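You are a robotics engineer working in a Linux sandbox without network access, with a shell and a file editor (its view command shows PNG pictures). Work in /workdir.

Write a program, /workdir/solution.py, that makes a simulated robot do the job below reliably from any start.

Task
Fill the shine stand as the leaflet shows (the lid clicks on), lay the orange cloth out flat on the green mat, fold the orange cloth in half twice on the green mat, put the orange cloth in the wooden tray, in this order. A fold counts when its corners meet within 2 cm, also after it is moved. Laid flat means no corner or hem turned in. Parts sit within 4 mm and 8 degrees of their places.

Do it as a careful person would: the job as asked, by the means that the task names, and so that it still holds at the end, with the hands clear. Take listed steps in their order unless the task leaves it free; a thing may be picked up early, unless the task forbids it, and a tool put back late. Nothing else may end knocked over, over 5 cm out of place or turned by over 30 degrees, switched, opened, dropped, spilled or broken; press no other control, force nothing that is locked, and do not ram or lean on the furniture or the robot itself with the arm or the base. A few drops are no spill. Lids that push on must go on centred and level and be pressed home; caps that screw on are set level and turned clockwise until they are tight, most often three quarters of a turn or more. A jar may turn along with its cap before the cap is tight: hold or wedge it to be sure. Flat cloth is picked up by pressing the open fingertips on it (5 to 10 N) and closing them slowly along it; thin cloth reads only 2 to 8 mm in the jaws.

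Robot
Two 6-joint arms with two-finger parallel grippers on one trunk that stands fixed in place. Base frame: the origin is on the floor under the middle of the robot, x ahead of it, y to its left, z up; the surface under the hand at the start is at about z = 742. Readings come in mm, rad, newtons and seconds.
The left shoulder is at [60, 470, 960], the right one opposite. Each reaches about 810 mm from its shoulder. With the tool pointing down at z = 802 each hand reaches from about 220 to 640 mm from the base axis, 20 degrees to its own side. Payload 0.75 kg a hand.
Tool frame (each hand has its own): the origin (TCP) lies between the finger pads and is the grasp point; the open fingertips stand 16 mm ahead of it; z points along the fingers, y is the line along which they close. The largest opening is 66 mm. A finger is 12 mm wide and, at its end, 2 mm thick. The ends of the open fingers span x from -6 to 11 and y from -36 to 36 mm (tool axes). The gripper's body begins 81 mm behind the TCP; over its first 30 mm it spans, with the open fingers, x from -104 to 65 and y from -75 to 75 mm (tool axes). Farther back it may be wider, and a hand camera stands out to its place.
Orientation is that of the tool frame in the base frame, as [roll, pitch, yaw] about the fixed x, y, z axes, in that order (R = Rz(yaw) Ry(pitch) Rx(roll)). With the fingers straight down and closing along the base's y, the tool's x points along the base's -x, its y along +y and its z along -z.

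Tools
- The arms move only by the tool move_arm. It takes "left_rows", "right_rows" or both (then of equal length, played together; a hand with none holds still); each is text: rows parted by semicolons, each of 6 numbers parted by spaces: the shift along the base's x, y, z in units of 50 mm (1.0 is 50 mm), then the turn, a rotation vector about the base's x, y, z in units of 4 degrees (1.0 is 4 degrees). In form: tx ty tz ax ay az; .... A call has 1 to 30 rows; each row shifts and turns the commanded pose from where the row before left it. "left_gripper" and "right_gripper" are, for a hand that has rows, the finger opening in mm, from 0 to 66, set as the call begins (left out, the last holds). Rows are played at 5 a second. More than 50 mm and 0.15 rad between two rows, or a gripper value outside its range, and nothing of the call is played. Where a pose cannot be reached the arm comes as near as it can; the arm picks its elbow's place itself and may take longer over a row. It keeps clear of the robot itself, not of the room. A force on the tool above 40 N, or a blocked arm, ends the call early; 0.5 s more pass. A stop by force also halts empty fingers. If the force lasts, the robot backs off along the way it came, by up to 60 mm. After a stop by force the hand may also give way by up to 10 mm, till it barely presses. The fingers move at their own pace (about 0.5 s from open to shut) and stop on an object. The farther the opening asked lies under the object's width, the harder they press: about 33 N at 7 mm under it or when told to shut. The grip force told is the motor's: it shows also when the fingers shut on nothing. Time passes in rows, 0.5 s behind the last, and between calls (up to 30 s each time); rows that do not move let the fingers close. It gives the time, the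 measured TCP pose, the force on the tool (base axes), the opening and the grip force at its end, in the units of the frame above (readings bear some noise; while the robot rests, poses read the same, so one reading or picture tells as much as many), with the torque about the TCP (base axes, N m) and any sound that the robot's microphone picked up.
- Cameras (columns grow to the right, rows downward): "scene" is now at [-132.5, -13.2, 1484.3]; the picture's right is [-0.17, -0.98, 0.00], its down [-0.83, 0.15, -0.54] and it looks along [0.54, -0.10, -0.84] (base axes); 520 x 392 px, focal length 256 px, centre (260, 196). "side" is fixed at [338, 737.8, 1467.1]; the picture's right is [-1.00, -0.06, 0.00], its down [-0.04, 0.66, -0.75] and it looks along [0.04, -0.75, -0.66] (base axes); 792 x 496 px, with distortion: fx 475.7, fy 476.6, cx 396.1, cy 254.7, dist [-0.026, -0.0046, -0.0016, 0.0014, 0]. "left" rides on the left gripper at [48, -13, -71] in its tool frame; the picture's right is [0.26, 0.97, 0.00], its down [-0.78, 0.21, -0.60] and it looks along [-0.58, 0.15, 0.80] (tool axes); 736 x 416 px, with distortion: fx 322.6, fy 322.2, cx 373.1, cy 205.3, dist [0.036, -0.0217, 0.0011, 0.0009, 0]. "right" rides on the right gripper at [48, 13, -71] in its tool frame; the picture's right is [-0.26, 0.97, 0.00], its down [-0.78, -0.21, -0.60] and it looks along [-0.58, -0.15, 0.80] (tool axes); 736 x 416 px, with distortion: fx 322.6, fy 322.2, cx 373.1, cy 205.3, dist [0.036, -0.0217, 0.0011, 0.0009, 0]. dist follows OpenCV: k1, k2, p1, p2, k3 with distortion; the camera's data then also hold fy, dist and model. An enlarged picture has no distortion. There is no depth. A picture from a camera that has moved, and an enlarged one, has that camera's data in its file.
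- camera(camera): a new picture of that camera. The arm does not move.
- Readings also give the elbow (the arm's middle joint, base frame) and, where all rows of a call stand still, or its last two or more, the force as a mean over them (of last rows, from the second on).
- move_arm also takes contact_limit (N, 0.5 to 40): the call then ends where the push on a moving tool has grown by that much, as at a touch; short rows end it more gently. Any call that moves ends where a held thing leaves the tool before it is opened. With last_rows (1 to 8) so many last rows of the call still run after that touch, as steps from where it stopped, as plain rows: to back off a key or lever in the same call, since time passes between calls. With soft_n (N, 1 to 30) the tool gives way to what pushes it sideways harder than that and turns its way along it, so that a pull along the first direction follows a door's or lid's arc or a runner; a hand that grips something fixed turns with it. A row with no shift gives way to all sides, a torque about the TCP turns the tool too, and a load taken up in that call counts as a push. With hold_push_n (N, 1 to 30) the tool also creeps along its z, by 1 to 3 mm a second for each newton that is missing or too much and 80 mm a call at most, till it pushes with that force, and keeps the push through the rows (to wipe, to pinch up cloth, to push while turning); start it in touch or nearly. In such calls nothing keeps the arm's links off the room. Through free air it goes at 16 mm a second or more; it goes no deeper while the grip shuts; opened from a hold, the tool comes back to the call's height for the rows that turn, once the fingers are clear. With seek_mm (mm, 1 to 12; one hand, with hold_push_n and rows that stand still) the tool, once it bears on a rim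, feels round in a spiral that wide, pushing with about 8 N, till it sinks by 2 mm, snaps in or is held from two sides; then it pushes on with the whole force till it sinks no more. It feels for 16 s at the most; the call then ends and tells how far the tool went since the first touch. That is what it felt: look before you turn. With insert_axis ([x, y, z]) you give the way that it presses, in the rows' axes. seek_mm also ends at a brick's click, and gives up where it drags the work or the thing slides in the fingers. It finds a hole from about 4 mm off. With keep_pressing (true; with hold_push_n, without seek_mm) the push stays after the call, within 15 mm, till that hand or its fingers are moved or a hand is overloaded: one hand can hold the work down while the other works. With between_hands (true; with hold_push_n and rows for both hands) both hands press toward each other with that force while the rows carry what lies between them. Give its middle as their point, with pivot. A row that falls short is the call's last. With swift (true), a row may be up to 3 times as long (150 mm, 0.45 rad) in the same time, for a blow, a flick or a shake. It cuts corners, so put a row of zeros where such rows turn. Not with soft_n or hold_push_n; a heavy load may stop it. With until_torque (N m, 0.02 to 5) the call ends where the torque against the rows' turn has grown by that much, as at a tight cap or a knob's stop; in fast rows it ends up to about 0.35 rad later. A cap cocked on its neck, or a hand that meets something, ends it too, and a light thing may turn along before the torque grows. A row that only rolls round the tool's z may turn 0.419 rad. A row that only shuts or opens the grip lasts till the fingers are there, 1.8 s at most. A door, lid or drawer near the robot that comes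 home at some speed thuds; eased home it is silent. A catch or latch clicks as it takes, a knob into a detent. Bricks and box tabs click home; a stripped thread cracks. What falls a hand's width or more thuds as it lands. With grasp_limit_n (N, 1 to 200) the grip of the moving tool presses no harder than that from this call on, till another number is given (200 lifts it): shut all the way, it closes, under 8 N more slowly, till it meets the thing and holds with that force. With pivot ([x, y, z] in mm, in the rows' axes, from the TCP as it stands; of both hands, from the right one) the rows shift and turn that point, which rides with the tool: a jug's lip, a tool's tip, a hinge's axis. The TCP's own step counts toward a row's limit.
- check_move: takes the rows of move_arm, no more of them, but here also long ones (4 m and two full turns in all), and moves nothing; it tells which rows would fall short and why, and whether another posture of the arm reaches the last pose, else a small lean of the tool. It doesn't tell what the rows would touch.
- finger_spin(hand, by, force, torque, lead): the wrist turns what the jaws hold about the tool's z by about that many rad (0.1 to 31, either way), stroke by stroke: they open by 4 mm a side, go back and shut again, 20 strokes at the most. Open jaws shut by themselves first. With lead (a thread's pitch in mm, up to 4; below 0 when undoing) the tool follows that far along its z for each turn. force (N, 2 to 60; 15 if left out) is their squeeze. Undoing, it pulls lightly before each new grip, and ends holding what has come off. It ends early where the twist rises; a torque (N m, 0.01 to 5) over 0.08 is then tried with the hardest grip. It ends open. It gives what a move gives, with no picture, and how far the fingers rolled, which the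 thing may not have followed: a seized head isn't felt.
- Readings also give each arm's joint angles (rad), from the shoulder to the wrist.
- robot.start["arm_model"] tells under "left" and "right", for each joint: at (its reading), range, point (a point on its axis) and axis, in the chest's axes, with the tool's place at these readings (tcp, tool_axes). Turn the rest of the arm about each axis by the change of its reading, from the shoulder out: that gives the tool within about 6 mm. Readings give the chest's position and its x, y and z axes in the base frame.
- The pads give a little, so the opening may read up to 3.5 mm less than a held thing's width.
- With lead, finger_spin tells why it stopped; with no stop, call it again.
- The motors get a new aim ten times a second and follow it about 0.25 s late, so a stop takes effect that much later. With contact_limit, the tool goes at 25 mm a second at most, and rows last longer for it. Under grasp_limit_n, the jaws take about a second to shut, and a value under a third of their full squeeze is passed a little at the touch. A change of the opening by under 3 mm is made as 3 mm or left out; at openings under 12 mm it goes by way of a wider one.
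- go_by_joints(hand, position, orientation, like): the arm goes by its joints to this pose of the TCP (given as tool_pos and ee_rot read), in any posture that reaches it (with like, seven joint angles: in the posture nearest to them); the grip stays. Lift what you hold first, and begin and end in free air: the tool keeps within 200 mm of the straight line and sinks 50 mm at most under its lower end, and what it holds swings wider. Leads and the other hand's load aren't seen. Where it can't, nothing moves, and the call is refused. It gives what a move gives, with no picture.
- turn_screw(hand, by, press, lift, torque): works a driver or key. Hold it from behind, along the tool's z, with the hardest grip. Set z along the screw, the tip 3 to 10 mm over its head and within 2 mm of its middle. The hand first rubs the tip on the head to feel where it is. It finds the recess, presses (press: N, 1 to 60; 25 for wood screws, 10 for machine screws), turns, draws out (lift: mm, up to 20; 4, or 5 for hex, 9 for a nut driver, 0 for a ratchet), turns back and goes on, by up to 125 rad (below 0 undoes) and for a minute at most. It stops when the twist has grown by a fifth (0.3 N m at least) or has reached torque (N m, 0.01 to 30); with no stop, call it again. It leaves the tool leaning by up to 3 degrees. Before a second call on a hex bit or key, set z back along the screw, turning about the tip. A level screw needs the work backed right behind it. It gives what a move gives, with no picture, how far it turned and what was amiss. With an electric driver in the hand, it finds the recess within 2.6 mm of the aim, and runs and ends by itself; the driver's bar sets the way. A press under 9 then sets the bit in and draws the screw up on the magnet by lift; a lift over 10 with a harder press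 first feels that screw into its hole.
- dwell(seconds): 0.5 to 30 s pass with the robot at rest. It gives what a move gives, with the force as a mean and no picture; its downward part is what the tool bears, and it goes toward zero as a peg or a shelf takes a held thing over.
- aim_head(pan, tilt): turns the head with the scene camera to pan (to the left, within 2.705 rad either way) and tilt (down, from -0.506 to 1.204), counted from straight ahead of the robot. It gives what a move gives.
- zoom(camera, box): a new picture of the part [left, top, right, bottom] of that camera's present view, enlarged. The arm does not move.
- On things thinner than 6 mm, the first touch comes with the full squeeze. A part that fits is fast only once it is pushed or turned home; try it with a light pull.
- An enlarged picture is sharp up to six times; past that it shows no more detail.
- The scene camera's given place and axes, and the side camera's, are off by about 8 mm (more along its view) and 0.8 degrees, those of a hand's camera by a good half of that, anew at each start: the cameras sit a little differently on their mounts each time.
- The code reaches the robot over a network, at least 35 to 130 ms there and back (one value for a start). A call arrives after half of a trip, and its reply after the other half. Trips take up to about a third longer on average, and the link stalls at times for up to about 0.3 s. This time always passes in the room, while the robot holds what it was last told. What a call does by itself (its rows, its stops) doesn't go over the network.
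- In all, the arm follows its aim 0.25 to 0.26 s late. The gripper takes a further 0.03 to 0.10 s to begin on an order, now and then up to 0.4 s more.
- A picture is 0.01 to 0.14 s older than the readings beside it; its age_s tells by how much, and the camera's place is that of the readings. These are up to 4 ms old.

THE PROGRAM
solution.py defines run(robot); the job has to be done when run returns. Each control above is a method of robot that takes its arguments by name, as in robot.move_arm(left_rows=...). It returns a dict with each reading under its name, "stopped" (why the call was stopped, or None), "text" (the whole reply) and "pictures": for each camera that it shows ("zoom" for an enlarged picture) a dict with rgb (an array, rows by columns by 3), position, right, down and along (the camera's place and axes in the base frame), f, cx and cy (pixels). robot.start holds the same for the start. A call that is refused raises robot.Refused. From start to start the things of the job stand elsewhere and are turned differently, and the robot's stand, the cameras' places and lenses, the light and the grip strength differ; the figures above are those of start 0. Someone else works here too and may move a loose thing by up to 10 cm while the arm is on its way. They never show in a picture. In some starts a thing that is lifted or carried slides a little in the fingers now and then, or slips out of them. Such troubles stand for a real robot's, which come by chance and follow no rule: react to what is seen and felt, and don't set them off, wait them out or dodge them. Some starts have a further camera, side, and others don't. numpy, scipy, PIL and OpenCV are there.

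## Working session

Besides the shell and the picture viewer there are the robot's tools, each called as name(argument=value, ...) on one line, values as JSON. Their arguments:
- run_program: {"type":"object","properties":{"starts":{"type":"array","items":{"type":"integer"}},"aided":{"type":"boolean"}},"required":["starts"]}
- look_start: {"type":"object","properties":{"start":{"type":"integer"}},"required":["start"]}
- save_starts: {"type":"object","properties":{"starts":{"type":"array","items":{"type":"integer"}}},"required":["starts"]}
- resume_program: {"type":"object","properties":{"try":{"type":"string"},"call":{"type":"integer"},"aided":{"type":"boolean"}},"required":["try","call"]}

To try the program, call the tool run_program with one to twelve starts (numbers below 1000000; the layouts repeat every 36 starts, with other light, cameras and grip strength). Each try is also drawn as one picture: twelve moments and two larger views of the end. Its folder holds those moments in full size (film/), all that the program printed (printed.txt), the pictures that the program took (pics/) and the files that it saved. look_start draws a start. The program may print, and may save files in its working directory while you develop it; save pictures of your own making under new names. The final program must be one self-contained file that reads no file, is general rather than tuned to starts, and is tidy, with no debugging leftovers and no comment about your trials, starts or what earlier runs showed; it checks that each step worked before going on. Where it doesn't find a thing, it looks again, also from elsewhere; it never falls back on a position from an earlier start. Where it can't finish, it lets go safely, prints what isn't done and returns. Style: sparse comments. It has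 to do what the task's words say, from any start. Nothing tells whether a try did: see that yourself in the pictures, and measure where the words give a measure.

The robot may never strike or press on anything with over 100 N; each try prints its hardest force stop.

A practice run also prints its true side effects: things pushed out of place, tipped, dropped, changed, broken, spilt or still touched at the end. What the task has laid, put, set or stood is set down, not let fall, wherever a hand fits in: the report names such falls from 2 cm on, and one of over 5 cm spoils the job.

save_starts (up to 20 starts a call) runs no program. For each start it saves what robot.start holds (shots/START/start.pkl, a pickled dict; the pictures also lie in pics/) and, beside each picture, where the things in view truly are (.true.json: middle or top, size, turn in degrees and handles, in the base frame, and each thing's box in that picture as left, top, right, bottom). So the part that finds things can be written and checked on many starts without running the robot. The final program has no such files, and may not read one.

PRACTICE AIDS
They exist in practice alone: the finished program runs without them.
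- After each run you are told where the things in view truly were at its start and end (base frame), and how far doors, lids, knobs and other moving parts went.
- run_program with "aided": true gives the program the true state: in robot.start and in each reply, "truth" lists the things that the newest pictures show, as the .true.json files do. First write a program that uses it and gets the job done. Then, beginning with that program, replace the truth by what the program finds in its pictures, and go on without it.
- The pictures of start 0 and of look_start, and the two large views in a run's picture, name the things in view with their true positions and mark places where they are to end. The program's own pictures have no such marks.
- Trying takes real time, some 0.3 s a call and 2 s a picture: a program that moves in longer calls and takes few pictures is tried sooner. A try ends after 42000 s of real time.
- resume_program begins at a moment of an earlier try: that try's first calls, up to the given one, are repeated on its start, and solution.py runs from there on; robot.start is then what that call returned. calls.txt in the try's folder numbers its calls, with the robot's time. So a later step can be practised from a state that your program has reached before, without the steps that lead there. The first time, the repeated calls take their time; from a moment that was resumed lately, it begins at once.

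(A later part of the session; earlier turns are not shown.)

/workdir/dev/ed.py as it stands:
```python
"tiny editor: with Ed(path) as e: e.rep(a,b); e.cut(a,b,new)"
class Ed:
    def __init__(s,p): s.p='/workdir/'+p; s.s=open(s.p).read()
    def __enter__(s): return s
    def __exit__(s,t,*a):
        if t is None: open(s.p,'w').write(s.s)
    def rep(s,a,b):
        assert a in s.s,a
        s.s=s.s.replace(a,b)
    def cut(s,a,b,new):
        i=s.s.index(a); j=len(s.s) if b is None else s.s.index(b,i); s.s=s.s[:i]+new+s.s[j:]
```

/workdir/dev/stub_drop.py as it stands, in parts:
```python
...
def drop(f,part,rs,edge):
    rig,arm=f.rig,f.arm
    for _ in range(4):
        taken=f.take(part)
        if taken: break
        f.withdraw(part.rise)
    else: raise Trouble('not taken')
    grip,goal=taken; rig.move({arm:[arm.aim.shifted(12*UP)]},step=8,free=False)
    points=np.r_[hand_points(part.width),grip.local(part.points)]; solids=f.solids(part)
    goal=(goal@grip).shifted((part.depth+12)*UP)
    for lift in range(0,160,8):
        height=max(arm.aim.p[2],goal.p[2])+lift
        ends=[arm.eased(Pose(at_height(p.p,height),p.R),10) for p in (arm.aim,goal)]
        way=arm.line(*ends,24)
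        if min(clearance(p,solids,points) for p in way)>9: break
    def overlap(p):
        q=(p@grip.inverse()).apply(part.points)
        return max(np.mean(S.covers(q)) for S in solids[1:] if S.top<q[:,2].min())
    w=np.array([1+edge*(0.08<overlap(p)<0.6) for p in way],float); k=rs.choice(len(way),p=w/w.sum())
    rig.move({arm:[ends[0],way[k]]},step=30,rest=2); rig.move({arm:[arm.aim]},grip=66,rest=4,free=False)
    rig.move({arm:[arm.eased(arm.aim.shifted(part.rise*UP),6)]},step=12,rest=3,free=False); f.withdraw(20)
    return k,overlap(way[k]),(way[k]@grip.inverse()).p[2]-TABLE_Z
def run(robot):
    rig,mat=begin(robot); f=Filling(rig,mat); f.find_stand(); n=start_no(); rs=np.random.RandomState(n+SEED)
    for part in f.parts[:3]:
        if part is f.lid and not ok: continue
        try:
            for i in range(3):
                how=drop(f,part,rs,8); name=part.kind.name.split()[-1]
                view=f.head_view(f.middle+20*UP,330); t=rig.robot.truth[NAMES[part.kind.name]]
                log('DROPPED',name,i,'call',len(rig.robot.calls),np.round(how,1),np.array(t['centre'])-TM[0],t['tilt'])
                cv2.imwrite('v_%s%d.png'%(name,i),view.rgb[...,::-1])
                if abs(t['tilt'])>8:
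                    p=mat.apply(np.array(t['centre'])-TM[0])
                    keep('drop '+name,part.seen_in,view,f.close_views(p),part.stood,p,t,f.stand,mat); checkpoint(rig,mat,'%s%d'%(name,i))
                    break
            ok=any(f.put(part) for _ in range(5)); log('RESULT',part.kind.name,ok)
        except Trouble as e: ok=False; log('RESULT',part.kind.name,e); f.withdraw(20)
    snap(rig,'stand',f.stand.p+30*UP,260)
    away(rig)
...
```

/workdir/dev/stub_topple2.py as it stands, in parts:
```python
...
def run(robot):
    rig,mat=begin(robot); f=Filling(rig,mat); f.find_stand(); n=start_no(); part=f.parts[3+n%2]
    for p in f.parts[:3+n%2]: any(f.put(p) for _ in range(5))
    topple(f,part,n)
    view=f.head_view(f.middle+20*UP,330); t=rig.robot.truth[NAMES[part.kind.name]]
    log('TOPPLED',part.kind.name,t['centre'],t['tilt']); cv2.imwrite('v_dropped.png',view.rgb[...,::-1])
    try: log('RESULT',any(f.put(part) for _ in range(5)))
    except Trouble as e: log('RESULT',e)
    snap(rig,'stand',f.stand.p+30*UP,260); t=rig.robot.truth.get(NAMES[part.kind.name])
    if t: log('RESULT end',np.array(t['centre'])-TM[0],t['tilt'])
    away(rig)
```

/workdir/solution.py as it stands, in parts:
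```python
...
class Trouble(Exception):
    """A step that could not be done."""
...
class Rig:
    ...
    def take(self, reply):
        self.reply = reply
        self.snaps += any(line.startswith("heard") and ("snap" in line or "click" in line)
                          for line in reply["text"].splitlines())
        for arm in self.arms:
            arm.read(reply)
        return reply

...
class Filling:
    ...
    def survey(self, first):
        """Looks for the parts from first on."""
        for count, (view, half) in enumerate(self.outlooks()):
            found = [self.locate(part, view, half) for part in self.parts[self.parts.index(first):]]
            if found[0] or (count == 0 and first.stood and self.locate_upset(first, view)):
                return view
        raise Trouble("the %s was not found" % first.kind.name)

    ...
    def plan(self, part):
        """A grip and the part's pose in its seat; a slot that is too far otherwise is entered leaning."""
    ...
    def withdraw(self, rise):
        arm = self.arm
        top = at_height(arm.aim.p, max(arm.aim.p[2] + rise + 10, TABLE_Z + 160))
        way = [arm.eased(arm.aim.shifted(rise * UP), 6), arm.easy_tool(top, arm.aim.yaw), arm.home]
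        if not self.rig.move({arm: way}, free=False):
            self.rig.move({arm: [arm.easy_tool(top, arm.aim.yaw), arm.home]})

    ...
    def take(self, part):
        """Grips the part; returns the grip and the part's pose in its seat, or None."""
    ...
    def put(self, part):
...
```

```bash
cd /workdir && PYTHONPATH=dev python3 - <<'EOF'
from ed import Ed
with Ed('dev/stub_drop.py') as e:
    e.rep("""        taken=f.take(part)
        if taken: break
        f.withdraw(part.rise)
    else: raise Trouble('not taken')
    grip,goal=taken; rig""","""        f.survey(part); planned=f.plan(part)
        if not planned: raise Trouble('no plan')
        grip,goal=planned; grip=f.take(part,grip)
        if grip: break
        f.withdraw(part.rise)
    else: raise Trouble('not taken')
    rig""")
    e.rep("ok=any(f.put(part) for _ in range(5)); log","ok=any(f.put(part,True) for _ in range(7)); log")
with Ed('dev/stub_topple2.py') as e:
    e.rep("""        taken=f.take(part)
        if taken: break
        f.withdraw(part.rise)
    grip,goal=taken; rig""","""        f.survey(part); grip,goal=f.plan(part); grip=f.take(part,grip)
        if grip: break
        f.withdraw(part.rise)
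    rig""")
    e.rep("any(f.put(p) for _ in range(5))","any(f.put(p,i>0) for i in range(5))")
    e.rep("any(f.put(part) for _ in range(5))","any(f.put(part,True) for _ in range(7))")
EOF
cp dev/stub_drop.py solution.py; ls cache
```

```text
0.pkl
1.pkl
10.pkl
11.pkl
12.pkl
13.pkl
14.pkl
15.pkl
16.pkl
17.pkl
2.pkl
3.pkl
39.pkl
4.pkl
5.pkl
6.pkl
7.pkl
8.pkl
837.pkl
9.pkl
```

run_program(starts=[0,1,2,3,4,6,8,9,10,11,14,15], aided=true)

```text
start 0: the program ran to its end; ended at 499 s after 287 calls; force stops 0; side effects: none; picture: runs/116_start0/film.png
truly, at the start (base frame, mm): small wax tin middle [300.0, 303.0, 754.0], turned -103.0 degrees; white lotion bottle middle [324.0, 372.0, 775.0], turned -62.0 degrees; red shine brush middle [318.0, 179.0, 755.0], turned 57.0 degrees; dauber middle [405.0, 330.0, 797.0], turned -90.0 degrees; blue tin lid middle [480.0, 353.0, 745.0], turned -23.0 degrees; orange cloth middle [514.0, -100.0, 753.0], its own corners [[633.0, -42.0, 745.0], [636.0, -200.0, 743.0], [414.0, -211.0, 743.0], [396.0, 55.0, 743.0]], 52% lying open; green mat top [495.0, -100.0, 742.0], turned -90.0 degrees; wooden tray top [465.0, -450.0, 745.0], turned -90.0 degrees; steel shank middle [355.0, 450.0, 762.0], turned 0.0 degrees
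truly, at the end (base frame, mm): small wax tin middle [495.0, 275.0, 762.0], turned -141.0 degrees; white lotion bottle middle [324.0, 372.0, 775.0], turned -62.0 degrees; red shine brush middle [303.0, 132.0, 757.0], turned 138.0 degrees; dauber middle [405.0, 330.0, 797.0], turned -90.0 degrees; blue tin lid middle [495.0, 275.0, 774.0], turned -90.0 degrees; orange cloth middle [514.0, -100.0, 753.0], its own corners [[633.0, -42.0, 745.0], [636.0, -200.0, 743.0], [414.0, -211.0, 743.0], [396.0, 55.0, 743.0]], 52% lying open; wooden tray top [465.0, -450.0, 745.0], turned -90.0 degrees

start 1: the program ran to its end; ended at 567 s after 329 calls; force stops 0; side effects: none; picture: runs/116_start1/film.png
truly, at the start (base frame, mm): small wax tin middle [241.0, 160.0, 754.0], turned 138.0 degrees; white lotion bottle middle [260.0, 334.0, 775.0], turned 57.0 degrees; red shine brush middle [347.0, 161.0, 756.0], turned 128.0 degrees; dauber middle [355.0, 330.0, 797.0], turned -90.0 degrees; blue tin lid middle [252.0, 263.0, 745.0], turned 96.0 degrees; orange cloth middle [457.0, -59.0, 753.0], its own corners [[545.0, 43.0, 744.0], [607.0, -102.0, 743.0], [417.0, -199.0, 743.0], [280.0, 29.0, 743.0]], 52% lying open; green mat top [445.0, -100.0, 742.0], turned -90.0 degrees; wooden tray top [415.0, -450.0, 745.0], turned -90.0 degrees; cork filler middle [410.0, 450.0, 762.0], turned 0.0 degrees; steel shank middle [305.0, 450.0, 762.0], turned 0.0 degrees; dark heel lift middle [410.0, 541.0, 763.0], turned -90.0 degrees; steel toe plate middle [516.0, 538.0, 761.0], turned -90.0 degrees; pale heel lift middle [305.0, 541.0, 763.0], turned -90.0 degrees; pale heel lift middle [410.0, 636.0, 763.0], turned -90.0 degrees; ribbed top piece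 middle [515.0, 636.0, 763.0], turned -90.0 degrees; dark heel lift middle [305.0, 636.0, 763.0], turned -90.0 degrees
truly, at the end (base frame, mm): small wax tin middle [445.0, 276.0, 762.0], turned -4.0 degrees; white lotion bottle middle [257.0, 337.0, 775.0], turned 61.0 degrees; red shine brush middle [502.0, 251.0, 773.0], turned 90.0 degrees; dauber middle [355.0, 330.0, 797.0], turned -90.0 degrees; blue tin lid middle [445.0, 276.0, 774.0], turned -152.0 degrees; orange cloth middle [457.0, -59.0, 753.0], its own corners [[544.0, 43.0, 744.0], [607.0, -102.0, 743.0], [417.0, -199.0, 743.0], [280.0, 29.0, 743.0]], 52% lying open; green mat top [445.0, -100.0, 742.0], turned -90.0 degrees; wooden tray top [415.0, -450.0, 745.0], turned -90.0 degrees

start 2: the program ran to its end; ended at 182 s after 107 calls; force stops 0; side effects: sh tin on the floor; picture: runs/116_start2/film.png
truly, at the start (base frame, mm): small wax tin middle [346.0, 220.0, 754.0], turned -91.0 degrees; white lotion bottle middle [277.0, 337.0, 775.0], turned 16.0 degrees; red shine brush middle [412.0, 205.0, 755.0], turned -93.0 degrees; dauber middle [405.0, 330.0, 797.0], turned -90.0 degrees; blue tin lid middle [487.0, 374.0, 745.0], turned 3.0 degrees; orange cloth middle [465.0, -57.0, 753.0], its own corners [[538.0, 55.0, 744.0], [622.0, -76.0, 743.0], [438.0, -206.0, 743.0], [276.0, 5.0, 743.0]], 52% lying open; green mat top [495.0, -100.0, 742.0], turned -90.0 degrees; wooden tray top [465.0, -450.0, 745.0], turned -90.0 degrees; steel shank middle [355.0, 450.0, 762.0], turned 0.0 degrees; cork filler middle [460.0, 450.0, 762.0], turned 0.0 degrees
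truly, at the end (base frame, mm):

start 3: the program ran to its end; ended at 451 s after 239 calls; force stops 0; side effects: none; picture: runs/116_start3/film.png
truly, at the start (base frame, mm): small wax tin middle [305.0, 183.0, 754.0], turned 148.0 degrees; white lotion bottle middle [502.0, 366.0, 775.0], turned 154.0 degrees; red shine brush middle [406.0, 233.0, 755.0], turned -81.0 degrees; dauber middle [405.0, 330.0, 797.0], turned -90.0 degrees; blue tin lid middle [332.0, 305.0, 745.0], turned -2.0 degrees; orange cloth middle [461.0, -102.0, 753.0], its own corners [[550.0, -2.0, 744.0], [613.0, -147.0, 743.0], [410.0, -242.0, 743.0], [287.0, -8.0, 743.0]], 52% lying open; green mat top [495.0, -100.0, 742.0], turned -90.0 degrees; wooden tray top [465.0, -450.0, 745.0], turned -90.0 degrees; steel shank middle [355.0, 450.0, 762.0], turned 0.0 degrees; cork filler middle [460.0, 450.0, 762.0], turned 0.0 degrees; pale heel lift middle [355.0, 541.0, 763.0], turned -90.0 degrees; dark heel lift middle [460.0, 541.0, 763.0], turned -90.0 degrees
truly, at the end (base frame, mm): small wax tin middle [495.0, 275.0, 762.0], turned 146.0 degrees; white lotion bottle middle [502.0, 366.0, 775.0], turned 154.0 degrees; red shine brush middle [556.0, 251.0, 763.0], turned -90.0 degrees; dauber middle [405.0, 330.0, 797.0], turned -90.0 degrees; blue tin lid middle [495.0, 275.0, 774.0], turned -51.0 degrees; orange cloth middle [461.0, -102.0, 753.0], its own corners [[550.0, -2.0, 744.0], [613.0, -147.0, 743.0], [410.0, -242.0, 743.0], [287.0, -8.0, 743.0]], 52% lying open; green mat top [495.0, -100.0, 742.0], turned -90.0 degrees; wooden tray top [465.0, -450.0, 745.0], turned -90.0 degrees

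start 4: the program ran to its end; ended at 222 s after 119 calls; force stops 0; side effects: none; picture: runs/116_start4/film.png
truly, at the start (base frame, mm): small wax tin middle [480.0, 358.0, 754.0], turned 55.0 degrees; white lotion bottle middle [297.0, 305.0, 775.0], turned -129.0 degrees; red shine brush middle [370.0, 193.0, 755.0], turned 87.0 degrees; dauber middle [405.0, 330.0, 797.0], turned -90.0 degrees; blue tin lid middle [298.0, 380.0, 745.0], turned 7.0 degrees; orange cloth middle [519.0, -73.0, 753.0], its own corners [[587.0, 42.0, 745.0], [676.0, -89.0, 743.0], [500.0, -219.0, 743.0], [331.0, -14.0, 743.0]], 52% lying open; green mat top [495.0, -100.0, 742.0], turned -90.0 degrees; wooden tray top [465.0, -450.0, 745.0], turned -90.0 degrees; cork filler middle [460.0, 450.0, 762.0], turned 0.0 degrees; steel shank middle [355.0, 450.0, 762.0], turned 0.0 degrees; dark heel lift middle [460.0, 541.0, 763.0], turned -90.0 degrees; pale heel lift middle [355.0, 541.0, 763.0], turned -90.0 degrees; steel toe plate middle [566.0, 538.0, 761.0], turned -90.0 degrees
truly, at the end (base frame, mm): small wax tin middle [495.0, 275.0, 762.0], turned 52.0 degrees; white lotion bottle middle [297.0, 305.0, 775.0], turned -129.0 degrees; red shine brush middle [638.0, 250.0, 755.0], turned 92.0 degrees; dauber middle [404.0, 332.0, 797.0], turned -90.0 degrees; blue tin lid middle [410.0, 125.0, 747.0], turned -99.0 degrees; orange cloth middle [519.0, -73.0, 753.0], its own corners [[587.0, 42.0, 745.0], [676.0, -89.0, 743.0], [500.0, -219.0, 743.0], [331.0, -14.0, 743.0]], 52% lying open; green mat top [495.0, -100.0, 742.0], turned -90.0 degrees

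start 6: the program ran to its end; ended at 406 s after 230 calls; force stops 0; side effects: none; picture: runs/116_start6/film.png
truly, at the start (base frame, mm): small wax tin middle [318.0, 138.0, 756.0], turned -92.0 degrees; white lotion bottle middle [314.0, 367.0, 775.0], turned -25.0 degrees; red shine brush middle [323.0, 255.0, 755.0], turned 140.0 degrees; dauber middle [405.0, 330.0, 797.0], turned -90.0 degrees; blue tin lid middle [543.0, 363.0, 745.0], turned -177.0 degrees; orange cloth middle [486.0, -140.0, 753.0], its own corners [[595.0, -63.0, 744.0], [622.0, -219.0, 743.0], [403.0, -266.0, 743.0], [335.0, -11.0, 743.0]], 52% lying open; green mat top [495.0, -100.0, 742.0], turned -90.0 degrees; wooden tray top [465.0, -450.0, 745.0], turned -90.0 degrees; steel shank middle [355.0, 450.0, 762.0], turned 0.0 degrees; cork filler middle [460.0, 450.0, 762.0], turned 0.0 degrees
truly, at the end (base frame, mm): small wax tin middle [495.0, 275.0, 762.0], turned -178.0 degrees; white lotion bottle middle [314.0, 367.0, 775.0], turned -25.0 degrees; red shine brush middle [556.0, 251.0, 763.0], turned -91.0 degrees; dauber middle [405.0, 330.0, 797.0], turned -90.0 degrees; blue tin lid middle [485.0, 371.0, 745.0], turned 175.0 degrees; orange cloth middle [486.0, -140.0, 753.0], its own corners [[595.0, -63.0, 744.0], [622.0, -219.0, 743.0], [403.0, -266.0, 743.0], [335.0, -11.0, 743.0]], 52% lying open; green mat top [495.0, -100.0, 742.0], turned -90.0 degrees; wooden tray top [465.0, -450.0, 745.0], turned -90.0 degrees

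start 8: the program ran to its end; ended at 148 s after 77 calls; force stops 0; side effects: none; picture: runs/116_start8/film.png
truly, at the start (base frame, mm): small wax tin middle [295.0, 96.0, 754.0], turned 152.0 degrees; white lotion bottle middle [288.0, 283.0, 775.0], turned -95.0 degrees; red shine brush middle [386.0, 135.0, 755.0], turned 112.0 degrees; dauber middle [405.0, 230.0, 797.0], turned -90.0 degrees; blue tin lid middle [295.0, 210.0, 745.0], turned -87.0 degrees; orange cloth middle [543.0, -167.0, 753.0], its own corners [[643.0, -81.0, 744.0], [688.0, -232.0, 743.0], [471.0, -297.0, 743.0], [381.0, -54.0, 743.0]], 52% lying open; green mat top [495.0, -200.0, 742.0], turned -90.0 degrees; wooden tray top [465.0, -550.0, 745.0], turned -90.0 degrees; steel shank middle [355.0, 350.0, 762.0], turned 0.0 degrees; cork filler middle [460.0, 350.0, 762.0], turned 0.0 degrees; pale heel lift middle [355.0, 441.0, 763.0], turned -90.0 degrees
truly, at the end (base frame, mm): small wax tin middle [416.0, 180.0, 766.0], turned -78.0 degrees; white lotion bottle middle [288.0, 283.0, 775.0], turned -95.0 degrees; red shine brush middle [570.0, 138.0, 775.0], turned -124.0 degrees; dauber middle [405.0, 230.0, 797.0], turned -90.0 degrees; blue tin lid middle [295.0, 210.0, 745.0], turned -87.0 degrees; orange cloth middle [543.0, -167.0, 753.0], its own corners [[643.0, -81.0, 744.0], [688.0, -232.0, 743.0], [471.0, -297.0, 743.0], [381.0, -54.0, 743.0]], 52% lying open; green mat top [495.0, -200.0, 742.0], turned -90.0 degrees; wooden tray top [465.0, -550.0, 745.0], turned -90.0 degrees

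start 9: the program ran to its end; ended at 216 s after 134 calls; force stops 0; side effects: none; picture: runs/116_start9/film.png
truly, at the start (base frame, mm): small wax tin middle [344.0, 170.0, 754.0], turned -172.0 degrees; white lotion bottle middle [506.0, 380.0, 775.0], turned -176.0 degrees; red shine brush middle [409.0, 196.0, 755.0], turned -93.0 degrees; dauber middle [405.0, 330.0, 797.0], turned -90.0 degrees; blue tin lid middle [342.0, 270.0, 745.0], turned 82.0 degrees; orange cloth middle [488.0, -37.0, 753.0], its own corners [[560.0, 77.0, 744.0], [645.0, -59.0, 743.0], [465.0, -181.0, 743.0], [301.0, 25.0, 743.0]], 52% lying open; green mat top [495.0, -100.0, 742.0], turned -90.0 degrees; wooden tray top [465.0, -450.0, 745.0], turned -90.0 degrees; steel shank middle [355.0, 450.0, 762.0], turned 0.0 degrees; wooden tray middle [465.0, -450.0, 753.0], turned -90.0 degrees; cork filler middle [460.0, 450.0, 762.0], turned 0.0 degrees
truly, at the end (base frame, mm): small wax tin middle [267.0, 201.0, 755.0], turned -28.0 degrees; white lotion bottle middle [506.0, 380.0, 775.0], turned -176.0 degrees; red shine brush middle [556.0, 250.0, 763.0], turned -90.0 degrees; dauber middle [405.0, 330.0, 797.0], turned -90.0 degrees; blue tin lid middle [342.0, 270.0, 745.0], turned 82.0 degrees; orange cloth middle [488.0, -37.0, 753.0], its own corners [[560.0, 77.0, 744.0], [645.0, -59.0, 743.0], [465.0, -181.0, 743.0], [301.0, 25.0, 743.0]], 52% lying open; green mat top [495.0, -100.0, 742.0], turned -90.0 degrees; wooden tray top [465.0, -450.0, 745.0], turned -90.0 degrees

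start 10: the program ran to its end; ended at 385 s after 204 calls; force stops 0; side effects: none; picture: runs/116_start10/film.png
truly, at the start (base frame, mm): small wax tin middle [313.0, 166.0, 754.0], turned 143.0 degrees; white lotion bottle middle [367.0, 384.0, 775.0], turned 167.0 degrees; red shine brush middle [405.0, 229.0, 755.0], turned -80.0 degrees; dauber middle [405.0, 330.0, 797.0], turned -90.0 degrees; blue tin lid middle [320.0, 289.0, 745.0], turned -137.0 degrees; orange cloth middle [512.0, -76.0, 753.0], its own corners [[587.0, 34.0, 743.0], [668.0, -104.0, 743.0], [482.0, -224.0, 743.0], [328.0, -9.0, 745.0]], 52% lying open; green mat top [495.0, -100.0, 742.0], turned -90.0 degrees; wooden tray top [465.0, -450.0, 745.0], turned -90.0 degrees; steel shank middle [355.0, 450.0, 762.0], turned 0.0 degrees; cork filler middle [460.0, 450.0, 762.0], turned 0.0 degrees
truly, at the end (base frame, mm):

start 11: the program ran to its end; ended at 458 s after 248 calls; force stops 6, the hardest at 60 N; side effects: none; picture: runs/116_start11/film.png
truly, at the start (base frame, mm): small wax tin middle [325.0, 147.0, 754.0], turned -152.0 degrees; white lotion bottle middle [306.0, 364.0, 775.0], turned -131.0 degrees; red shine brush middle [414.0, 207.0, 755.0], turned -83.0 degrees; dauber middle [405.0, 330.0, 797.0], turned -90.0 degrees; blue tin lid middle [334.0, 255.0, 745.0], turned 135.0 degrees; orange cloth middle [540.0, -94.0, 752.0], its own corners [[645.0, -12.0, 744.0], [682.0, -166.0, 743.0], [461.0, -225.0, 743.0], [384.0, 28.0, 743.0]], 53% lying open; green mat top [495.0, -100.0, 742.0], turned -90.0 degrees; wooden tray top [465.0, -450.0, 745.0], turned -90.0 degrees; steel shank middle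 [355.0, 450.0, 762.0], turned 0.0 degrees; cork filler middle [460.0, 450.0, 762.0], turned 0.0 degrees; pale heel lift middle [355.0, 541.0, 763.0], turned -90.0 degrees; dark heel lift middle [460.0, 541.0, 763.0], turned -90.0 degrees
truly, at the end (base frame, mm): small wax tin middle [497.0, 276.0, 762.0], turned -65.0 degrees; white lotion bottle middle [306.0, 364.0, 775.0], turned -131.0 degrees; red shine brush middle [556.0, 251.0, 763.0], turned -90.0 degrees; dauber middle [402.0, 333.0, 797.0], turned -75.0 degrees; blue tin lid middle [293.0, 152.0, 745.0], turned -115.0 degrees; orange cloth middle [540.0, -94.0, 752.0], its own corners [[645.0, -12.0, 744.0], [682.0, -166.0, 743.0], [461.0, -225.0, 743.0], [384.0, 28.0, 743.0]], 53% lying open; green mat top [495.0, -100.0, 742.0], turned -90.0 degrees; wooden tray top [465.0, -450.0, 745.0], turned -90.0 degrees

start 14: the program ran to its end; ended at 393 s after 217 calls; force stops 0; side effects: none; picture: runs/116_start14/film.png
truly, at the start (base frame, mm): small wax tin middle [255.0, 252.0, 754.0], turned 127.0 degrees; white lotion bottle middle [319.0, 380.0, 775.0], turned 158.0 degrees; red shine brush middle [340.0, 201.0, 755.0], turned -108.0 degrees; dauber middle [355.0, 330.0, 797.0], turned -90.0 degrees; blue tin lid middle [245.0, 359.0, 745.0], turned -142.0 degrees; orange cloth middle [498.0, -142.0, 753.0], its own corners [[602.0, -55.0, 744.0], [644.0, -208.0, 743.0], [432.0, -278.0, 743.0], [331.0, -29.0, 743.0]], 53% lying open; green mat top [445.0, -100.0, 742.0], turned -90.0 degrees; wooden tray top [415.0, -450.0, 745.0], turned -90.0 degrees; cork filler middle [410.0, 450.0, 762.0], turned 0.0 degrees; steel shank middle [305.0, 450.0, 762.0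], turned 0.0 degrees; dark heel lift middle [410.0, 541.0, 763.0], turned -90.0 degrees; pale heel lift middle [305.0, 541.0, 763.0], turned -90.0 degrees; steel toe plate middle [516.0, 538.0, 761.0], turned -90.0 degrees
truly, at the end (base frame, mm): small wax tin middle [445.0, 276.0, 762.0], turned -107.0 degrees; white lotion bottle middle [319.0, 380.0, 775.0], turned 158.0 degrees; red shine brush middle [507.0, 250.0, 763.0], turned 90.0 degrees; dauber middle [355.0, 330.0, 797.0], turned -90.0 degrees; blue tin lid middle [374.0, 272.0, 745.0], turned 179.0 degrees; orange cloth middle [498.0, -142.0, 753.0], its own corners [[602.0, -55.0, 744.0], [644.0, -208.0, 743.0], [432.0, -278.0, 743.0], [331.0, -29.0, 743.0]], 53% lying open; wooden tray top [415.0, -450.0, 745.0], turned -90.0 degrees

start 15: the program ran to its end; ended at 595 s after 313 calls; force stops 0; side effects: none; picture: runs/116_start15/film.png
truly, at the start (base frame, mm): small wax tin middle [305.0, 127.0, 754.0], turned -74.0 degrees; white lotion bottle middle [270.0, 372.0, 775.0], turned -58.0 degrees; red shine brush middle [381.0, 187.0, 755.0], turned 92.0 degrees; dauber middle [405.0, 280.0, 797.0], turned -90.0 degrees; blue tin lid middle [257.0, 281.0, 745.0], turned 35.0 degrees; orange cloth middle [462.0, -176.0, 753.0], its own corners [[552.0, -78.0, 743.0], [613.0, -224.0, 743.0], [409.0, -318.0, 743.0], [289.0, -78.0, 743.0]], 53% lying open; green mat top [495.0, -150.0, 742.0], turned -90.0 degrees; wooden tray top [465.0, -500.0, 745.0], turned -90.0 degrees; steel shank middle [355.0, 400.0, 762.0], turned 0.0 degrees; cork filler middle [460.0, 400.0, 762.0], turned 0.0 degrees; pale heel lift middle [355.0, 491.0, 763.0], turned -90.0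 degrees; dark heel lift middle [460.0, 491.0, 763.0], turned -90.0 degrees; steel toe plate middle [566.0, 488.0, 761.0], turned -90.0 degrees
truly, at the end (base frame, mm): small wax tin middle [495.0, 226.0, 762.0], turned 74.0 degrees; white lotion bottle middle [270.0, 372.0, 775.0], turned -58.0 degrees; red shine brush middle [555.0, 201.0, 763.0], turned 90.0 degrees; dauber middle [405.0, 280.0, 797.0], turned -90.0 degrees; blue tin lid middle [297.0, 97.0, 745.0], turned 142.0 degrees; orange cloth middle [462.0, -176.0, 753.0], its own corners [[552.0, -78.0, 743.0], [613.0, -224.0, 743.0], [409.0, -318.0, 743.0], [289.0, -78.0, 743.0]], 53% lying open; green mat top [495.0, -150.0, 742.0], turned -90.0 degrees; wooden tray top [465.0, -500.0, 745.0], turned -90.0 degrees
```

```bash
cd /workdir && cp dev/solution_113.py solution.py; for s in 0 1 2 3 4 6 8 9 10 11 14 15; do echo "== $s"; grep -E "DROPPED|RESULT|righting|fallen|aside|STOPPED|REFUSED|Error" runs/116_start$s/log.txt | cut -c1-170; done
```

```text
== 0
DROPPED tin 0 call 26 [ 13.    0.1 126. ] [-77. 274.  12.] 0
DROPPED tin 1 call 39 [11.   0.6 30. ] [-60. 320.  22.] 27
  fallen 880 0.94 [438.3 223.  763.5] [-0.5 -0.   0.9] TRUE -0.3 0.1 0.5 t27
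RESULT wax tin True
DROPPED lid 0 call 99 [10.   0.5 48.9] [  5. 434.  13.] 23
  fallen 639 0.97 [502.4 338.  755.1] [-0.   0.4  0.9] TRUE -0.1 -0.6 -0.1 t23
RESULT tin lid True
DROPPED brush 0 call 151 [12.   0.3 54. ] [-139.  359.   13.] 180
  fallen 1055 0.85 [358.9 262.2 753.5] [-0.  -0.1 -1. ] TRUE -0.2 -0.6 1.5 t180
righting brush 4 5 [-37.   5. 328. 193. 112.  21.] [  0.6   0.3 -10. ] [ 0.4 -9.3 -3.7]
  fallen 1055 0.88 [359.1 262.3 753.2] [-0.  -0.1 -1. ] TRUE -0.3 -0.7 1.8 t180
righting brush 4 5 [-37.   5. 328. 193. 112.  21.] [  0.5   0.3 -10. ] [ 0.4 -9.3 -3.7]
  aside 184 l 2.7 -0.9 0.2 F-6 2 4 o33.9
  fallen 1184 0.88 [290.4 153.2 756. ] [-0. -0. -1.] TRUE -0.1 -0.0 0.0 t179
righting brush 13 5 [-35.   6. 328. 163. 112.  19.] [  0.1  -0.6 -10. ] [-0.  -9.3 -3.7]
  aside 205 l 1.9 -0.9 0.4 F-4 2 1 o34.3
  fallen 240 0.92 [306.3 134.3 756. ] [-0. -0. -1.] TRUE -0.8 0.0 1.0 t178
righting brush 17 5 [-35.   6. 328. 163. 112.  19.] [ -0.1  -0.4 -10. ] [ 0.  -9.3 -3.7]
  aside 225 l 2.9 -0.9 0.7 F-3 1 2 o33.9
  fallen 456 0.66 [311.9 122.5 756.3] [ 0. -0. -1.] TRUE -6.4 7.7 0.7 t178
righting brush 18 5 [-35.   6. 328. 163. 112.  19.] [ -0.2  -0.1 -10. ] [-0.  -9.3 -3.7]
  aside 244 l 1.7 -0.9 -0.3 F-3 1 1 o33.9
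  fallen 990 0.91 [282.2 138.2 755.6] [-0. -0. -1.] TRUE 0.3 -0.1 1.4 t178
righting brush 13 5 [-35.   6. 328. 163. 112.  19.] [ -0.   -0.4 -10. ] [-0.  -9.3 -3.7]
  aside 265 l 3.1 -1.3 1.1 F-3 2 2 o33.9
RESULT brush the brush was not found
== 1
DROPPED tin 0 call 26 [ 8.   0.2 46. ] [-139.  434.   12.] 0
DROPPED tin 1 call 39 [ 13.    0.2 126. ] [-59. 123.  16.] 0
DROPPED tin 2 call 53 [ 0.  0. 46.] [-59. 141.  16.] 2
  fallen 32 0.94 [384.8  40.9 756.3] [0. 0. 1.] TRUE -0.8 -0.1 1.7 t2
STOPPED 67 stopped in row 9 (left hand): the held thing left the tool; the commanded pose is now the measured one
  fallen 32 0.9 [389.8 166.4 765. ] [-0.6 -0.   0.8] TRUE 0.3 0.4 1.0 t36
RESULT wax tin True
  fallen 484 0.85 [219.4 268.1 744.1] [-0. -0.  1.] TRUE -0.1 -0.1 0.9 t0
DROPPED lid 0 call 115 [14.  0. 97.] [-91. 376.   3.] 0
DROPPED lid 1 call 127 [ 6.   0.2 48.6] [-70. 370.   3.] 0
DROPPED lid 2 call 139 [ 2.   0.2 49. ] [-83. 372.   3.] 0
  fallen 32 0.91 [360.4 271.7 744.6] [-0.1  0.   1. ] TRUE -0.1 0.1 0.4 t0
RESULT tin lid True
DROPPED brush 0 call 186 [ 5.   0.1 53.9] [-127.  256.   14.] 179
  fallen 1165 0.83 [316.5 156.3 755.8] [-0. -0. -1.] TRUE -0.3 -0.5 0.2 t179
righting brush 21 1 [-46.  12. 293. 150. 180.   2.] [ 3.8 -0.3 -9.2] [ 4.1 -0.  -9.1]
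  aside 208 l -0.7 -0.0 1.2 F-3 5 3 o34.2
  fallen 1194 0.85 [291.4 150.7 756.4] [ 0. -0. -1.] TRUE -0.2 0.2 -0.4 t179
righting brush 18 1 [-46.  12. 293. 150. 180.   2.] [ 3.9  0.2 -9.2] [ 4.1  0.  -9.1]
  aside 228 l 1.2 -0.6 1.8 F-3 5 4 o34.2
  fallen 1186 0.86 [295.6 147.  754.5] [-0. -0. -1.] TRUE -0.5 -0.1 1.5 t179
righting brush 5 1 [-46.  12. 293. 150. 180.   2.] [ 0.8 -0.6 -9.9] [ 1.   0.  -9.9]
  aside 248 l 0.6 0.2 1.4 F0 0 4 o34.2
  fallen 1183 0.86 [294.8 147.3 754.9] [-0. -0. -1.] TRUE -0.6 -0.4 1.1 t179
righting brush 11 1 [-46.  12. 293. 150. 180.   2.] [ 1.8 -0.6 -9.8] [ 2.1  0.  -9.8]
  aside 268 l 0.3 0.3 -0.5 F1 0 2 o34.2
  fallen 1211 0.85 [293.1 149.9 754.5] [-0.  -0.1 -1. ] TRUE 0.0 0.0 1.5 t179
righting brush 5 1 [-46.  12. 293. 150. 180.   2.] [  0.7  -0.7 -10. ] [ 1.   0.  -9.9]
  fallen 240 0.88 [293.1 149.9 755.9] [ 0.  0. -1.] TRUE 0.0 0.0 0.1 t179
righting brush 18 1 [-46.  12. 293. 150. 180.   2.] [ 4.9  0.2 -8.7] [ 5.  -0.  -8.7]
  aside 297 l 1.5 -1.2 1.0 F-1 2 1 o34.2
  fallen 354 0.77 [296.  148.  743.3] [-0.1 -0.   1. ] TRUE -0.9 0.9 12.7 t179
RESULT brush True
== 2
DROPPED tin 0 call 27 [10.   0.2 46. ] [-75. 351.  42.] 0
  fallen 489 0.8 [429.8 277.  766. ] [-0.1 -1.   0. ] TRUE -0.2 0.8 -0.0 t90
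DROPPED tin 1 call 60 [ 0.   0.1 72.1] [ -53. 3297. -727.] 180
RESULT wax tin the wax tin was not found
DROPPED brush 0 call 97 [ 5.   0.2 62. ] [-86. 299.  13.] 0
  fallen 1141 0.9 [369.8 196.2 752.8] [-0. -0. -1.] TRUE 40.1 -0.2 2.2 t0
RESULT brush no plan
== 3
DROPPED tin 0 call 27 [14.   0.5 46. ] [-66. 351.  27.] 52
  fallen 432 0.91 [439.  244.7 768.7] [0.8 0.2 0.6] TRUE -0.7 0.1 0.3 t52
RESULT wax tin True
DROPPED lid 0 call 73 [ 14.    0.2 121. ] [-70. 378.  18.] 143
  fallen 383 0.85 [434.4 271.9 760. ] [-0.6 -0.1 -0.8] TRUE 0.3 -0.0 0.0 t143
righting tin lid 16 2 [-21.   3. 304. 320.  45.   2.] [ 5.8 -1.8 -8. ] [-8.9 -0.  -4.5]
  fallen 392 0.99 [437.  275.5 745.7] [-0.  0. -1.] TRUE -0.2 0.4 -0.7 t180
righting tin lid 7 2 [-40.  -4. 304. 319.  71.  23.] [ 5.3 -0.  -8.5] [-9.8  0.  -1.9]
  fallen 389 1.0 [437.1 275.5 745.5] [-0.  0. -1.] TRUE -0.4 0.4 -0.5 t180
righting tin lid 5 2 [-60.  12. 304. 144. 180.   2.] [ 4.4  0.2 -9. ] [ 4.1  0.  -9.1]
  aside 117 l 1.3 -0.5 0.2 F-3 2 2 o52.8
  fallen 723 0.89 [305.6 144.2 744.7] [-0. -0. -1.] TRUE 0.2 -0.4 0.3 t180
righting tin lid 16 2 [-27.   8. 304. 319.  71.  15.] [-8.  0. -6.] [ 8.2 -0.  -5.7]
  aside 136 l 0.1 -1.2 0.7 F-2 2 3 o52.8
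  fallen 32 0.93 [292.9 293.2 745.4] [ 0. -0.  1.] TRUE 0.1 -0.3 -0.4 t0
RESULT tin lid True
DROPPED brush 0 call 184 [ 6.   0.2 54. ] [-161.  328.   15.] 90
  fallen 1183 0.74 [344.9 222.8 756.3] [ 1.  -0.2  0.2] TRUE -1.9 0.5 0.7 t90
righting brush 109 1 [ -0.   5. 322. 177.  29.   5.] [ 0.1  1.5 -9.9] [ 0.   8.7 -4.8]
  aside 205 l 0.3 -0.8 -1.2 F-2 5 2 o29.4
  fallen 240 0.95 [314.2 164.9 754.9] [ 0. -0.  1.] TRUE -0.1 -0.3 0.1 t0
RESULT brush True
== 4
DROPPED tin 0 call 25 [20.  1. 30.] [  1. 387.  27.] 16
  fallen 813 0.9 [499.3 282.8 768.7] [ 0.  -0.3  1. ] TRUE -0.8 0.1 0.3 t16
RESULT wax tin True
DROPPED lid 0 call 70 [ 14.    0.3 121. ] [-85. 225.   5.] 176
  fallen 547 0.88 [412.3 121.3 745.3] [-0.  -0.1 -1. ] TRUE -1.2 0.4 1.7 t176
RESULT tin lid the tin lid is out of reach
DROPPED brush 0 call 95 [22.  1. 54.] [143. 350.  13.] 180
  fallen 1460 0.83 [639.9 244.2 755.9] [ 0.1  0.  -1. ] TRUE 0.2 0.5 -0.9 t180
righting brush 3 2 [-49.   6. 357. 217. 112.  26.] [ 3.1 -0.7 -9.5] [ 1.2  9.3 -3.6]
  fallen 1466 0.88 [640.4 244.1 755. ] [ 0.1  0.  -1. ] TRUE -0.3 0.6 -0.0 t180
RESULT brush the brush is out of reach
== 6
DROPPED tin 0 call 25 [18.   0.5 38. ] [-54. 355.  24.] 35
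  fallen 833 0.93 [436.  256.2 765.1] [-0.6 -0.   0.8] TRUE -0.2 -0.0 0.9 t35
STOPPED 44 stopped in row 9 (left hand): the held thing left the tool; the commanded pose is now the measured one
  fallen 32 0.79 [490.7 276.4 761.1] [-0. -0.  1.] TRUE 0.1 -0.0 0.9 t0
RESULT wax tin True
DROPPED lid 0 call 97 [ 8.   0.3 49. ] [ 31. 459.   3.] 0
DROPPED lid 1 call 110 [13.   0.6 49. ] [ -7. 483.   3.] 180
  fallen 121 0.86 [482.2 384.6 743.6] [ 0.  0. -1.] TRUE 0.3 -0.3 1.4 t180
righting tin lid 1 13 [-60.  11. 480. 371. 180.   2.] [ -0.2  -0.  -10. ] [ -0.   0. -10.]
  aside 131 l -1.1 0.4 -0.2 F-3 2 2 o52.9
  fallen 226 0.91 [479.  372.1 742.7] [ 0. -0. -1.] TRUE 0.6 0.2 2.3 t180
RESULT tin lid the tin lid is out of reach
DROPPED brush 0 call 154 [  2.    0.  117.9] [-142.  355.   13.] 0
DROPPED brush 1 call 166 [  5.    0.  117.9] [-83. 356.  15.] 78
  fallen 240 0.72 [406.7 257.  758.3] [-0.8 -0.5  0.2] TRUE 0.1 0.2 -1.3 t78
righting brush 50 1 [-13.   2. 320. 144.  29.   8.] [-2.2  1.7 -9.6] [-1.   8.7 -4.7]
  fallen 240 0.73 [406.6 256.9 758.3] [-0.8 -0.5  0.2] TRUE 0.2 0.2 -1.3 t78
righting brush 50 1 [-13.   2. 320. 144.  29.   8.] [-2.2  1.7 -9.6] [-1.   8.7 -4.7]
  aside 194 l -0.2 0.1 -1.3 F-3 6 3 o29.2
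  fallen 240 0.87 [319.  143.7 756.8] [ 0.  -0.2  1. ] TRUE 0.1 -1.8 -1.8 t0
RESULT brush True
== 8
DROPPED tin 0 call 25 [18.   0.4 46. ] [-79. 380.  24.] 90
  fallen 691 0.82 [420.6 184.7 764.9] [-1.  -0.2 -0. ] TRUE -0.7 -0.7 1.1 t90
righting wax tin 19 1 [-33.  11. 312.  49.  90.   2.] [ 1.8  4.7 -8.6] [ 2.1 -0.  -9.8]
  fallen 687 0.82 [420.9 184.8 765.1] [-1.  -0.2 -0. ] TRUE -1.0 -0.7 0.9 t90
RESULT wax tin the wax tin is out of reach
DROPPED brush 0 call 62 [20.   1.  76.9] [ 75. 338.  33.] 90
  fallen 1479 0.74 [576.7 142.9 773.6] [ 0.8 -0.6  0.1] TRUE -2.3 1.1 1.4 t90
RESULT brush the brush is out of reach
== 9
DROPPED tin 0 call 26 [ 1.  0. 46.] [-158.  290.   12.] 0
DROPPED tin 1 call 39 [11.   0.2 46. ] [-94. 323.  42.] 0
RESULT wax tin not taken
DROPPED brush 0 call 79 [ 5.   0.3 46. ] [-71. 291.  13.] 0
DROPPED brush 1 call 91 [ 1.   0.2 46. ] [-89. 279.  13.] 0
DROPPED brush 2 call 105 [ 1.   0.4 38. ] [-79. 284.  13.] 0
  fallen 240 0.99 [415.4 191.6 755.2] [-0.1 -0.   1. ] TRUE -0.4 -1.3 -0.2 t0
RESULT brush True
== 10
DROPPED tin 0 call 25 [16.   0.4 46. ] [-56. 343.  37.] 18
  fallen 646 0.93 [438.6 239.8 778.8] [0.3 0.  0.9] TRUE 0.2 -0.1 0.2 t18
RESULT wax tin True
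DROPPED lid 0 call 78 [  2.   0. 121.] [-156.  388.    3.] 0
DROPPED lid 1 call 91 [ 13.    0.2 121. ] [-148.  444.    3.] 180
  fallen 662 0.94 [347.9 342.2 744. ] [-0.  0. -1.] TRUE -0.4 -0.8 1.0 t180
righting tin lid 6 2 [-55.  10. 295. 147. 180.   2.] [-3.   0.1 -9.5] [-3.1  0.  -9.5]
  aside 113 l 0.2 -0.6 -0.5 F-1 3 3 o52.7
  fallen 713 0.9 [296.1 146.5 744.8] [ 0.  0. -1.] TRUE -1.0 -0.7 0.2 t180
righting tin lid 22 2 [-17.   0. 294. 302.  71.   7.] [ 6.7  0.  -7.4] [-9.2 -0.  -3.9]
  fallen 683 0.9 [351.8 221.2 744.7] [-0.  0. -1.] TRUE -0.2 0.1 0.3 t180
righting tin lid 17 2 [-25.  -1. 294. 302.  71.  15.] [ 5.9 -0.1 -8.1] [-9.6  0.  -2.9]
  aside 145 l 0.9 -0.7 -0.4 F-2 3 3 o52.9
  fallen 32 0.92 [293.  280.9 744.7] [ 0. -0.  1.] TRUE 0.1 -0.1 0.3 t0
RESULT tin lid True
DROPPED brush 0 call 194 [11.  1. 54.] [-91. 329.  13.] 0
  fallen 1313 0.84 [406.9 196.8 753.7] [ 0. -0. -1.] TRUE -3.2 29.2 1.3 t0
RESULT brush no plan
== 11
DROPPED tin 0 call 27 [ 7.   0.3 46. ] [-129.  319.   24.] 90
  fallen 358 0.77 [362.3 222.6 765.4] [-0.9 -0.4 -0. ] TRUE -0.6 -0.8 0.6 t90
RESULT wax tin True
DROPPED lid 0 call 73 [ 2.  0. 81.] [-139.  357.    3.] 0
DROPPED lid 1 call 86 [ 9.   0.2 89. ] [-74. 387.  17.] 146
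  fallen 571 0.98 [417.3 290.7 756.3] [-0.   0.5 -0.8] TRUE -1.1 -0.5 2.7 t146
righting tin lid 16 1 [-31.  -5. 289. 149.  71.   2.] [ 2.6 -0.3 -9.7] [-8.7  0.  -4.8]
  fallen 580 0.99 [417.1 290.7 756.6] [-0.   0.5 -0.8] TRUE -0.9 -0.5 2.4 t146
righting tin lid 17 1 [-32.  -5. 289. 149.  71.   2.] [ 2.6 -0.2 -9.7] [-8.7  0.  -4.8]
STOPPED 116 stopped in row 3 (left hand): the force on the tool passed its limit at 41 N (the readings are from after the stop); the commanded pose is now the measured on
  fallen 574 0.99 [417.2 290.8 756.7] [-0.1  0.5 -0.8] TRUE -1.0 -0.6 2.3 t146
righting tin lid 16 1 [-31.  -1. 290. 149.  71.   2.] [ 2.5  0.3 -9.7] [-8.7 -0.  -4.8]
STOPPED 130 stopped in row 2 (left hand): the force on the tool passed its limit at 60 N (the readings are from after the stop); the commanded pose is now the measured on
  fallen 568 0.95 [417.7 290.9 755.6] [-0.   0.6 -0.8] TRUE -1.5 -0.6 3.4 t146
righting tin lid 12 1 [-31.  -5. 289. 149.  71.   2.] [ 2.5 -0.4 -9.7] [-8.7 -0.  -4.8]
STOPPED 142 stopped in row 2 (left hand): the force on the tool passed its limit at 40 N (the readings are from after the stop); the commanded pose is now the measured on
STOPPED 145 stopped in row 2 (left hand): the force on the tool passed its limit at 51 N (the readings are from after the stop); the commanded pose is now the measured on
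  fallen 578 0.97 [417.  290.7 756.7] [-0.1  0.5 -0.8] TRUE -0.8 -0.4 2.3 t146
righting tin lid 20 1 [-30.  -5. 289. 149.  71.   2.] [ 2.7 -0.8 -9.6] [-8.7 -0.  -4.8]
STOPPED 159 stopped in row 3 (left hand): the force on the tool passed its limit at 49 N (the readings are from after the stop); the commanded pose is now the measured on
  fallen 571 0.98 [416.9 290.6 756.7] [-0.   0.6 -0.8] TRUE -0.7 -0.4 2.3 t146
righting tin lid 16 1 [-31.  -1. 290. 149.  71.   2.] [ 2.5  0.3 -9.7] [-8.7 -0.  -4.8]
STOPPED 168 stopped in row 26 (left hand): the force on the tool passed its limit at 40 N (the readings are from after the stop); the commanded pose is now the measured o
  fallen 584 0.97 [416.4 290.5 756.8] [-0.   0.5 -0.8] TRUE -1.2 -0.3 2.2 t146
righting tin lid 11 1 [-64.  11. 290. 153. 180.   5.] [ 5.1  1.4 -8.5] [ -0.  -0. -10.]
  aside 188 l -0.3 1.1 3.3 F-4 5 18 o51.8
RESULT tin lid False
DROPPED brush 0 call 206 [ 9.   0.5 53.9] [-56. 296.  27.] 16
  fallen 240 0.9 [435.5 200.  769.4] [-0.3 -0.   1. ] TRUE -0.6 -0.6 -0.4 t16
RESULT brush True
== 14
DROPPED tin 0 call 26 [13.   0.2 78. ] [-61. 381.  22.] 26
  fallen 752 0.97 [392.2 274.6 763.2] [-0.4 -0.   0.9] TRUE -0.5 -0.2 0.8 t26
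RESULT wax tin True
DROPPED lid 0 call 75 [ 17.    0.3 121. ] [-71. 372.   3.] 0
RESULT tin lid not taken
DROPPED brush 0 call 120 [11.   0.9 54. ] [-24. 318.  31.] 0
DROPPED brush 1 call 133 [ 0.   0.8 48.5] [-26. 315.  31.] 0
DROPPED brush 2 call 145 [ 7.   1.  49.7] [ -9. 300.  33.] 90
  fallen 1114 0.71 [443.3 192.9 774.8] [-0.6 -0.8  0.1] TRUE -0.1 0.3 0.2 t90
righting brush 53 3 [ -3.   8. 268. 278.  29.   5.] [  0.   -0.7 -10. ] [ 0.  -8.7 -4.8]
  fallen 1129 0.72 [443.1 192.8 775. ] [-0.6 -0.8  0.1] TRUE 0.1 0.3 -0.0 t90
righting brush 57 3 [ -3.   8. 268. 278.  29.   5.] [  0.1  -0.9 -10. ] [-0.  -8.7 -4.8]
  aside 176 l 0.8 -1.8 -0.2 F-4 2 2 o29.4
  fallen 240 0.93 [274.  270.7 755.1] [ 0.2 -0.2  1. ] TRUE 0.7 -0.5 -0.1 t0
RESULT brush True
== 15
DROPPED tin 0 call 25 [17.   0.4 46. ] [-68. 370.  24.] 90
  fallen 729 0.77 [425.1 216.6 765.4] [-1.  -0.2 -0. ] TRUE -0.3 -0.4 0.6 t90
  fallen 725 0.79 [424.9 216.7 765.3] [-1.  -0.2 -0. ] TRUE -0.0 -0.5 0.7 t90
RESULT wax tin True
DROPPED lid 0 call 83 [ 10.    0.2 121. ] [-173.  480.    3.] 180
  fallen 715 0.89 [321.4 326.9 744.3] [-0. -0. -1.] TRUE -0.8 0.1 0.7 t180
righting tin lid 17 13 [-27.  -8. 293. 271.  71.  15.] [ 5.9 -0.  -8.1] [-9.6 -0.  -2.9]
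  aside 106 l -0.9 0.6 0.4 F-2 3 4 o52.7
  fallen 707 0.9 [298.5 316.9 744.2] [-0. -0. -1.] TRUE -0.9 0.2 0.8 t180
righting tin lid 11 13 [-46.  12. 293. 276. 180.   2.] [ 2.1 -0.1 -9.8] [ 2.1  0.  -9.8]
  aside 125 l 0.5 -0.2 -0.0 F-3 3 2 o52.7
  fallen 705 0.9 [292.7 276.2 744.3] [-0.  0. -1.] TRUE -0.4 -0.0 0.7 t180
righting tin lid 5 13 [-46.  12. 293. 276. 180.   2.] [  0.3  -0.1 -10. ] [  0.   0. -10.]
  aside 145 l -0.3 0.6 -1.9 F1 -1 1 o52.7
  fallen 710 0.89 [292.5 276.7 744. ] [ 0. -0. -1.] TRUE -0.3 -0.5 1.0 t180
righting tin lid 12 13 [-46.  12. 293. 276. 180.   2.] [ 2.1 -0.  -9.8] [ 2.1 -0.  -9.8]
  fallen 718 0.92 [313.1 186.9 743.7] [-0. -0. -1.] TRUE -0.5 0.2 1.3 t180
righting tin lid 4 13 [-49.  11. 293.  96. 180.   2.] [ -0.9  -0.  -10. ] [-1.   0.  -9.9]
  aside 174 l 0.9 -1.4 0.6 F0 1 1 o52.5
  fallen 710 0.86 [293.4  94.8 744.2] [-0. -0. -1.] TRUE -0.5 -0.6 0.8 t180
righting tin lid 10 13 [-46.  12. 293.  96. 180.   2.] [ 1.  -0.1 -9.9] [ 1.   0.  -9.9]
  aside 196 l -1.2 1.6 -1.4 F-1 3 2 o52.5
  fallen 706 0.88 [291.5  98.  744.5] [-0. -0. -1.] TRUE -0.6 0.2 0.5 t180
righting tin lid 12 13 [-46.  12. 293.  96. 180.   2.] [ 1.1 -0.2 -9.9] [ 1.  -0.  -9.9]
  aside 218 l 1.1 -1.8 1.3 F0 0 2 o52.3
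RESULT tin lid False
DROPPED brush 0 call 235 [ 2.  0. 54.] [-94. 338.  13.] 0
DROPPED brush 1 call 248 [ 6.   0.2 54. ] [-78. 348.  15.] 78
  fallen 240 0.82 [416.  193.9 756.6] [-1.  -0.   0.2] TRUE -1.3 0.4 0.4 t78
righting brush 56 2 [-11.   5. 298. 221.  29.   5.] [ 0.1 -1.8 -9.8] [-0.  -8.7 -4.8]
  fallen 240 0.77 [416.  193.8 757.1] [-1.  -0.   0.2] TRUE -1.3 0.5 -0.1 t78
righting brush 59 2 [-11.   5. 298. 221.  29.   5.] [ 0.1 -1.9 -9.8] [-0.  -8.7 -4.8]
  aside 278 l 1.0 -0.7 0.7 F-4 4 2 o29.2
  fallen 240 0.94 [301.4 217.8 753.8] [ 0.2 -0.2  1. ] TRUE 0.4 -0.7 1.2 t0
RESULT brush True
```

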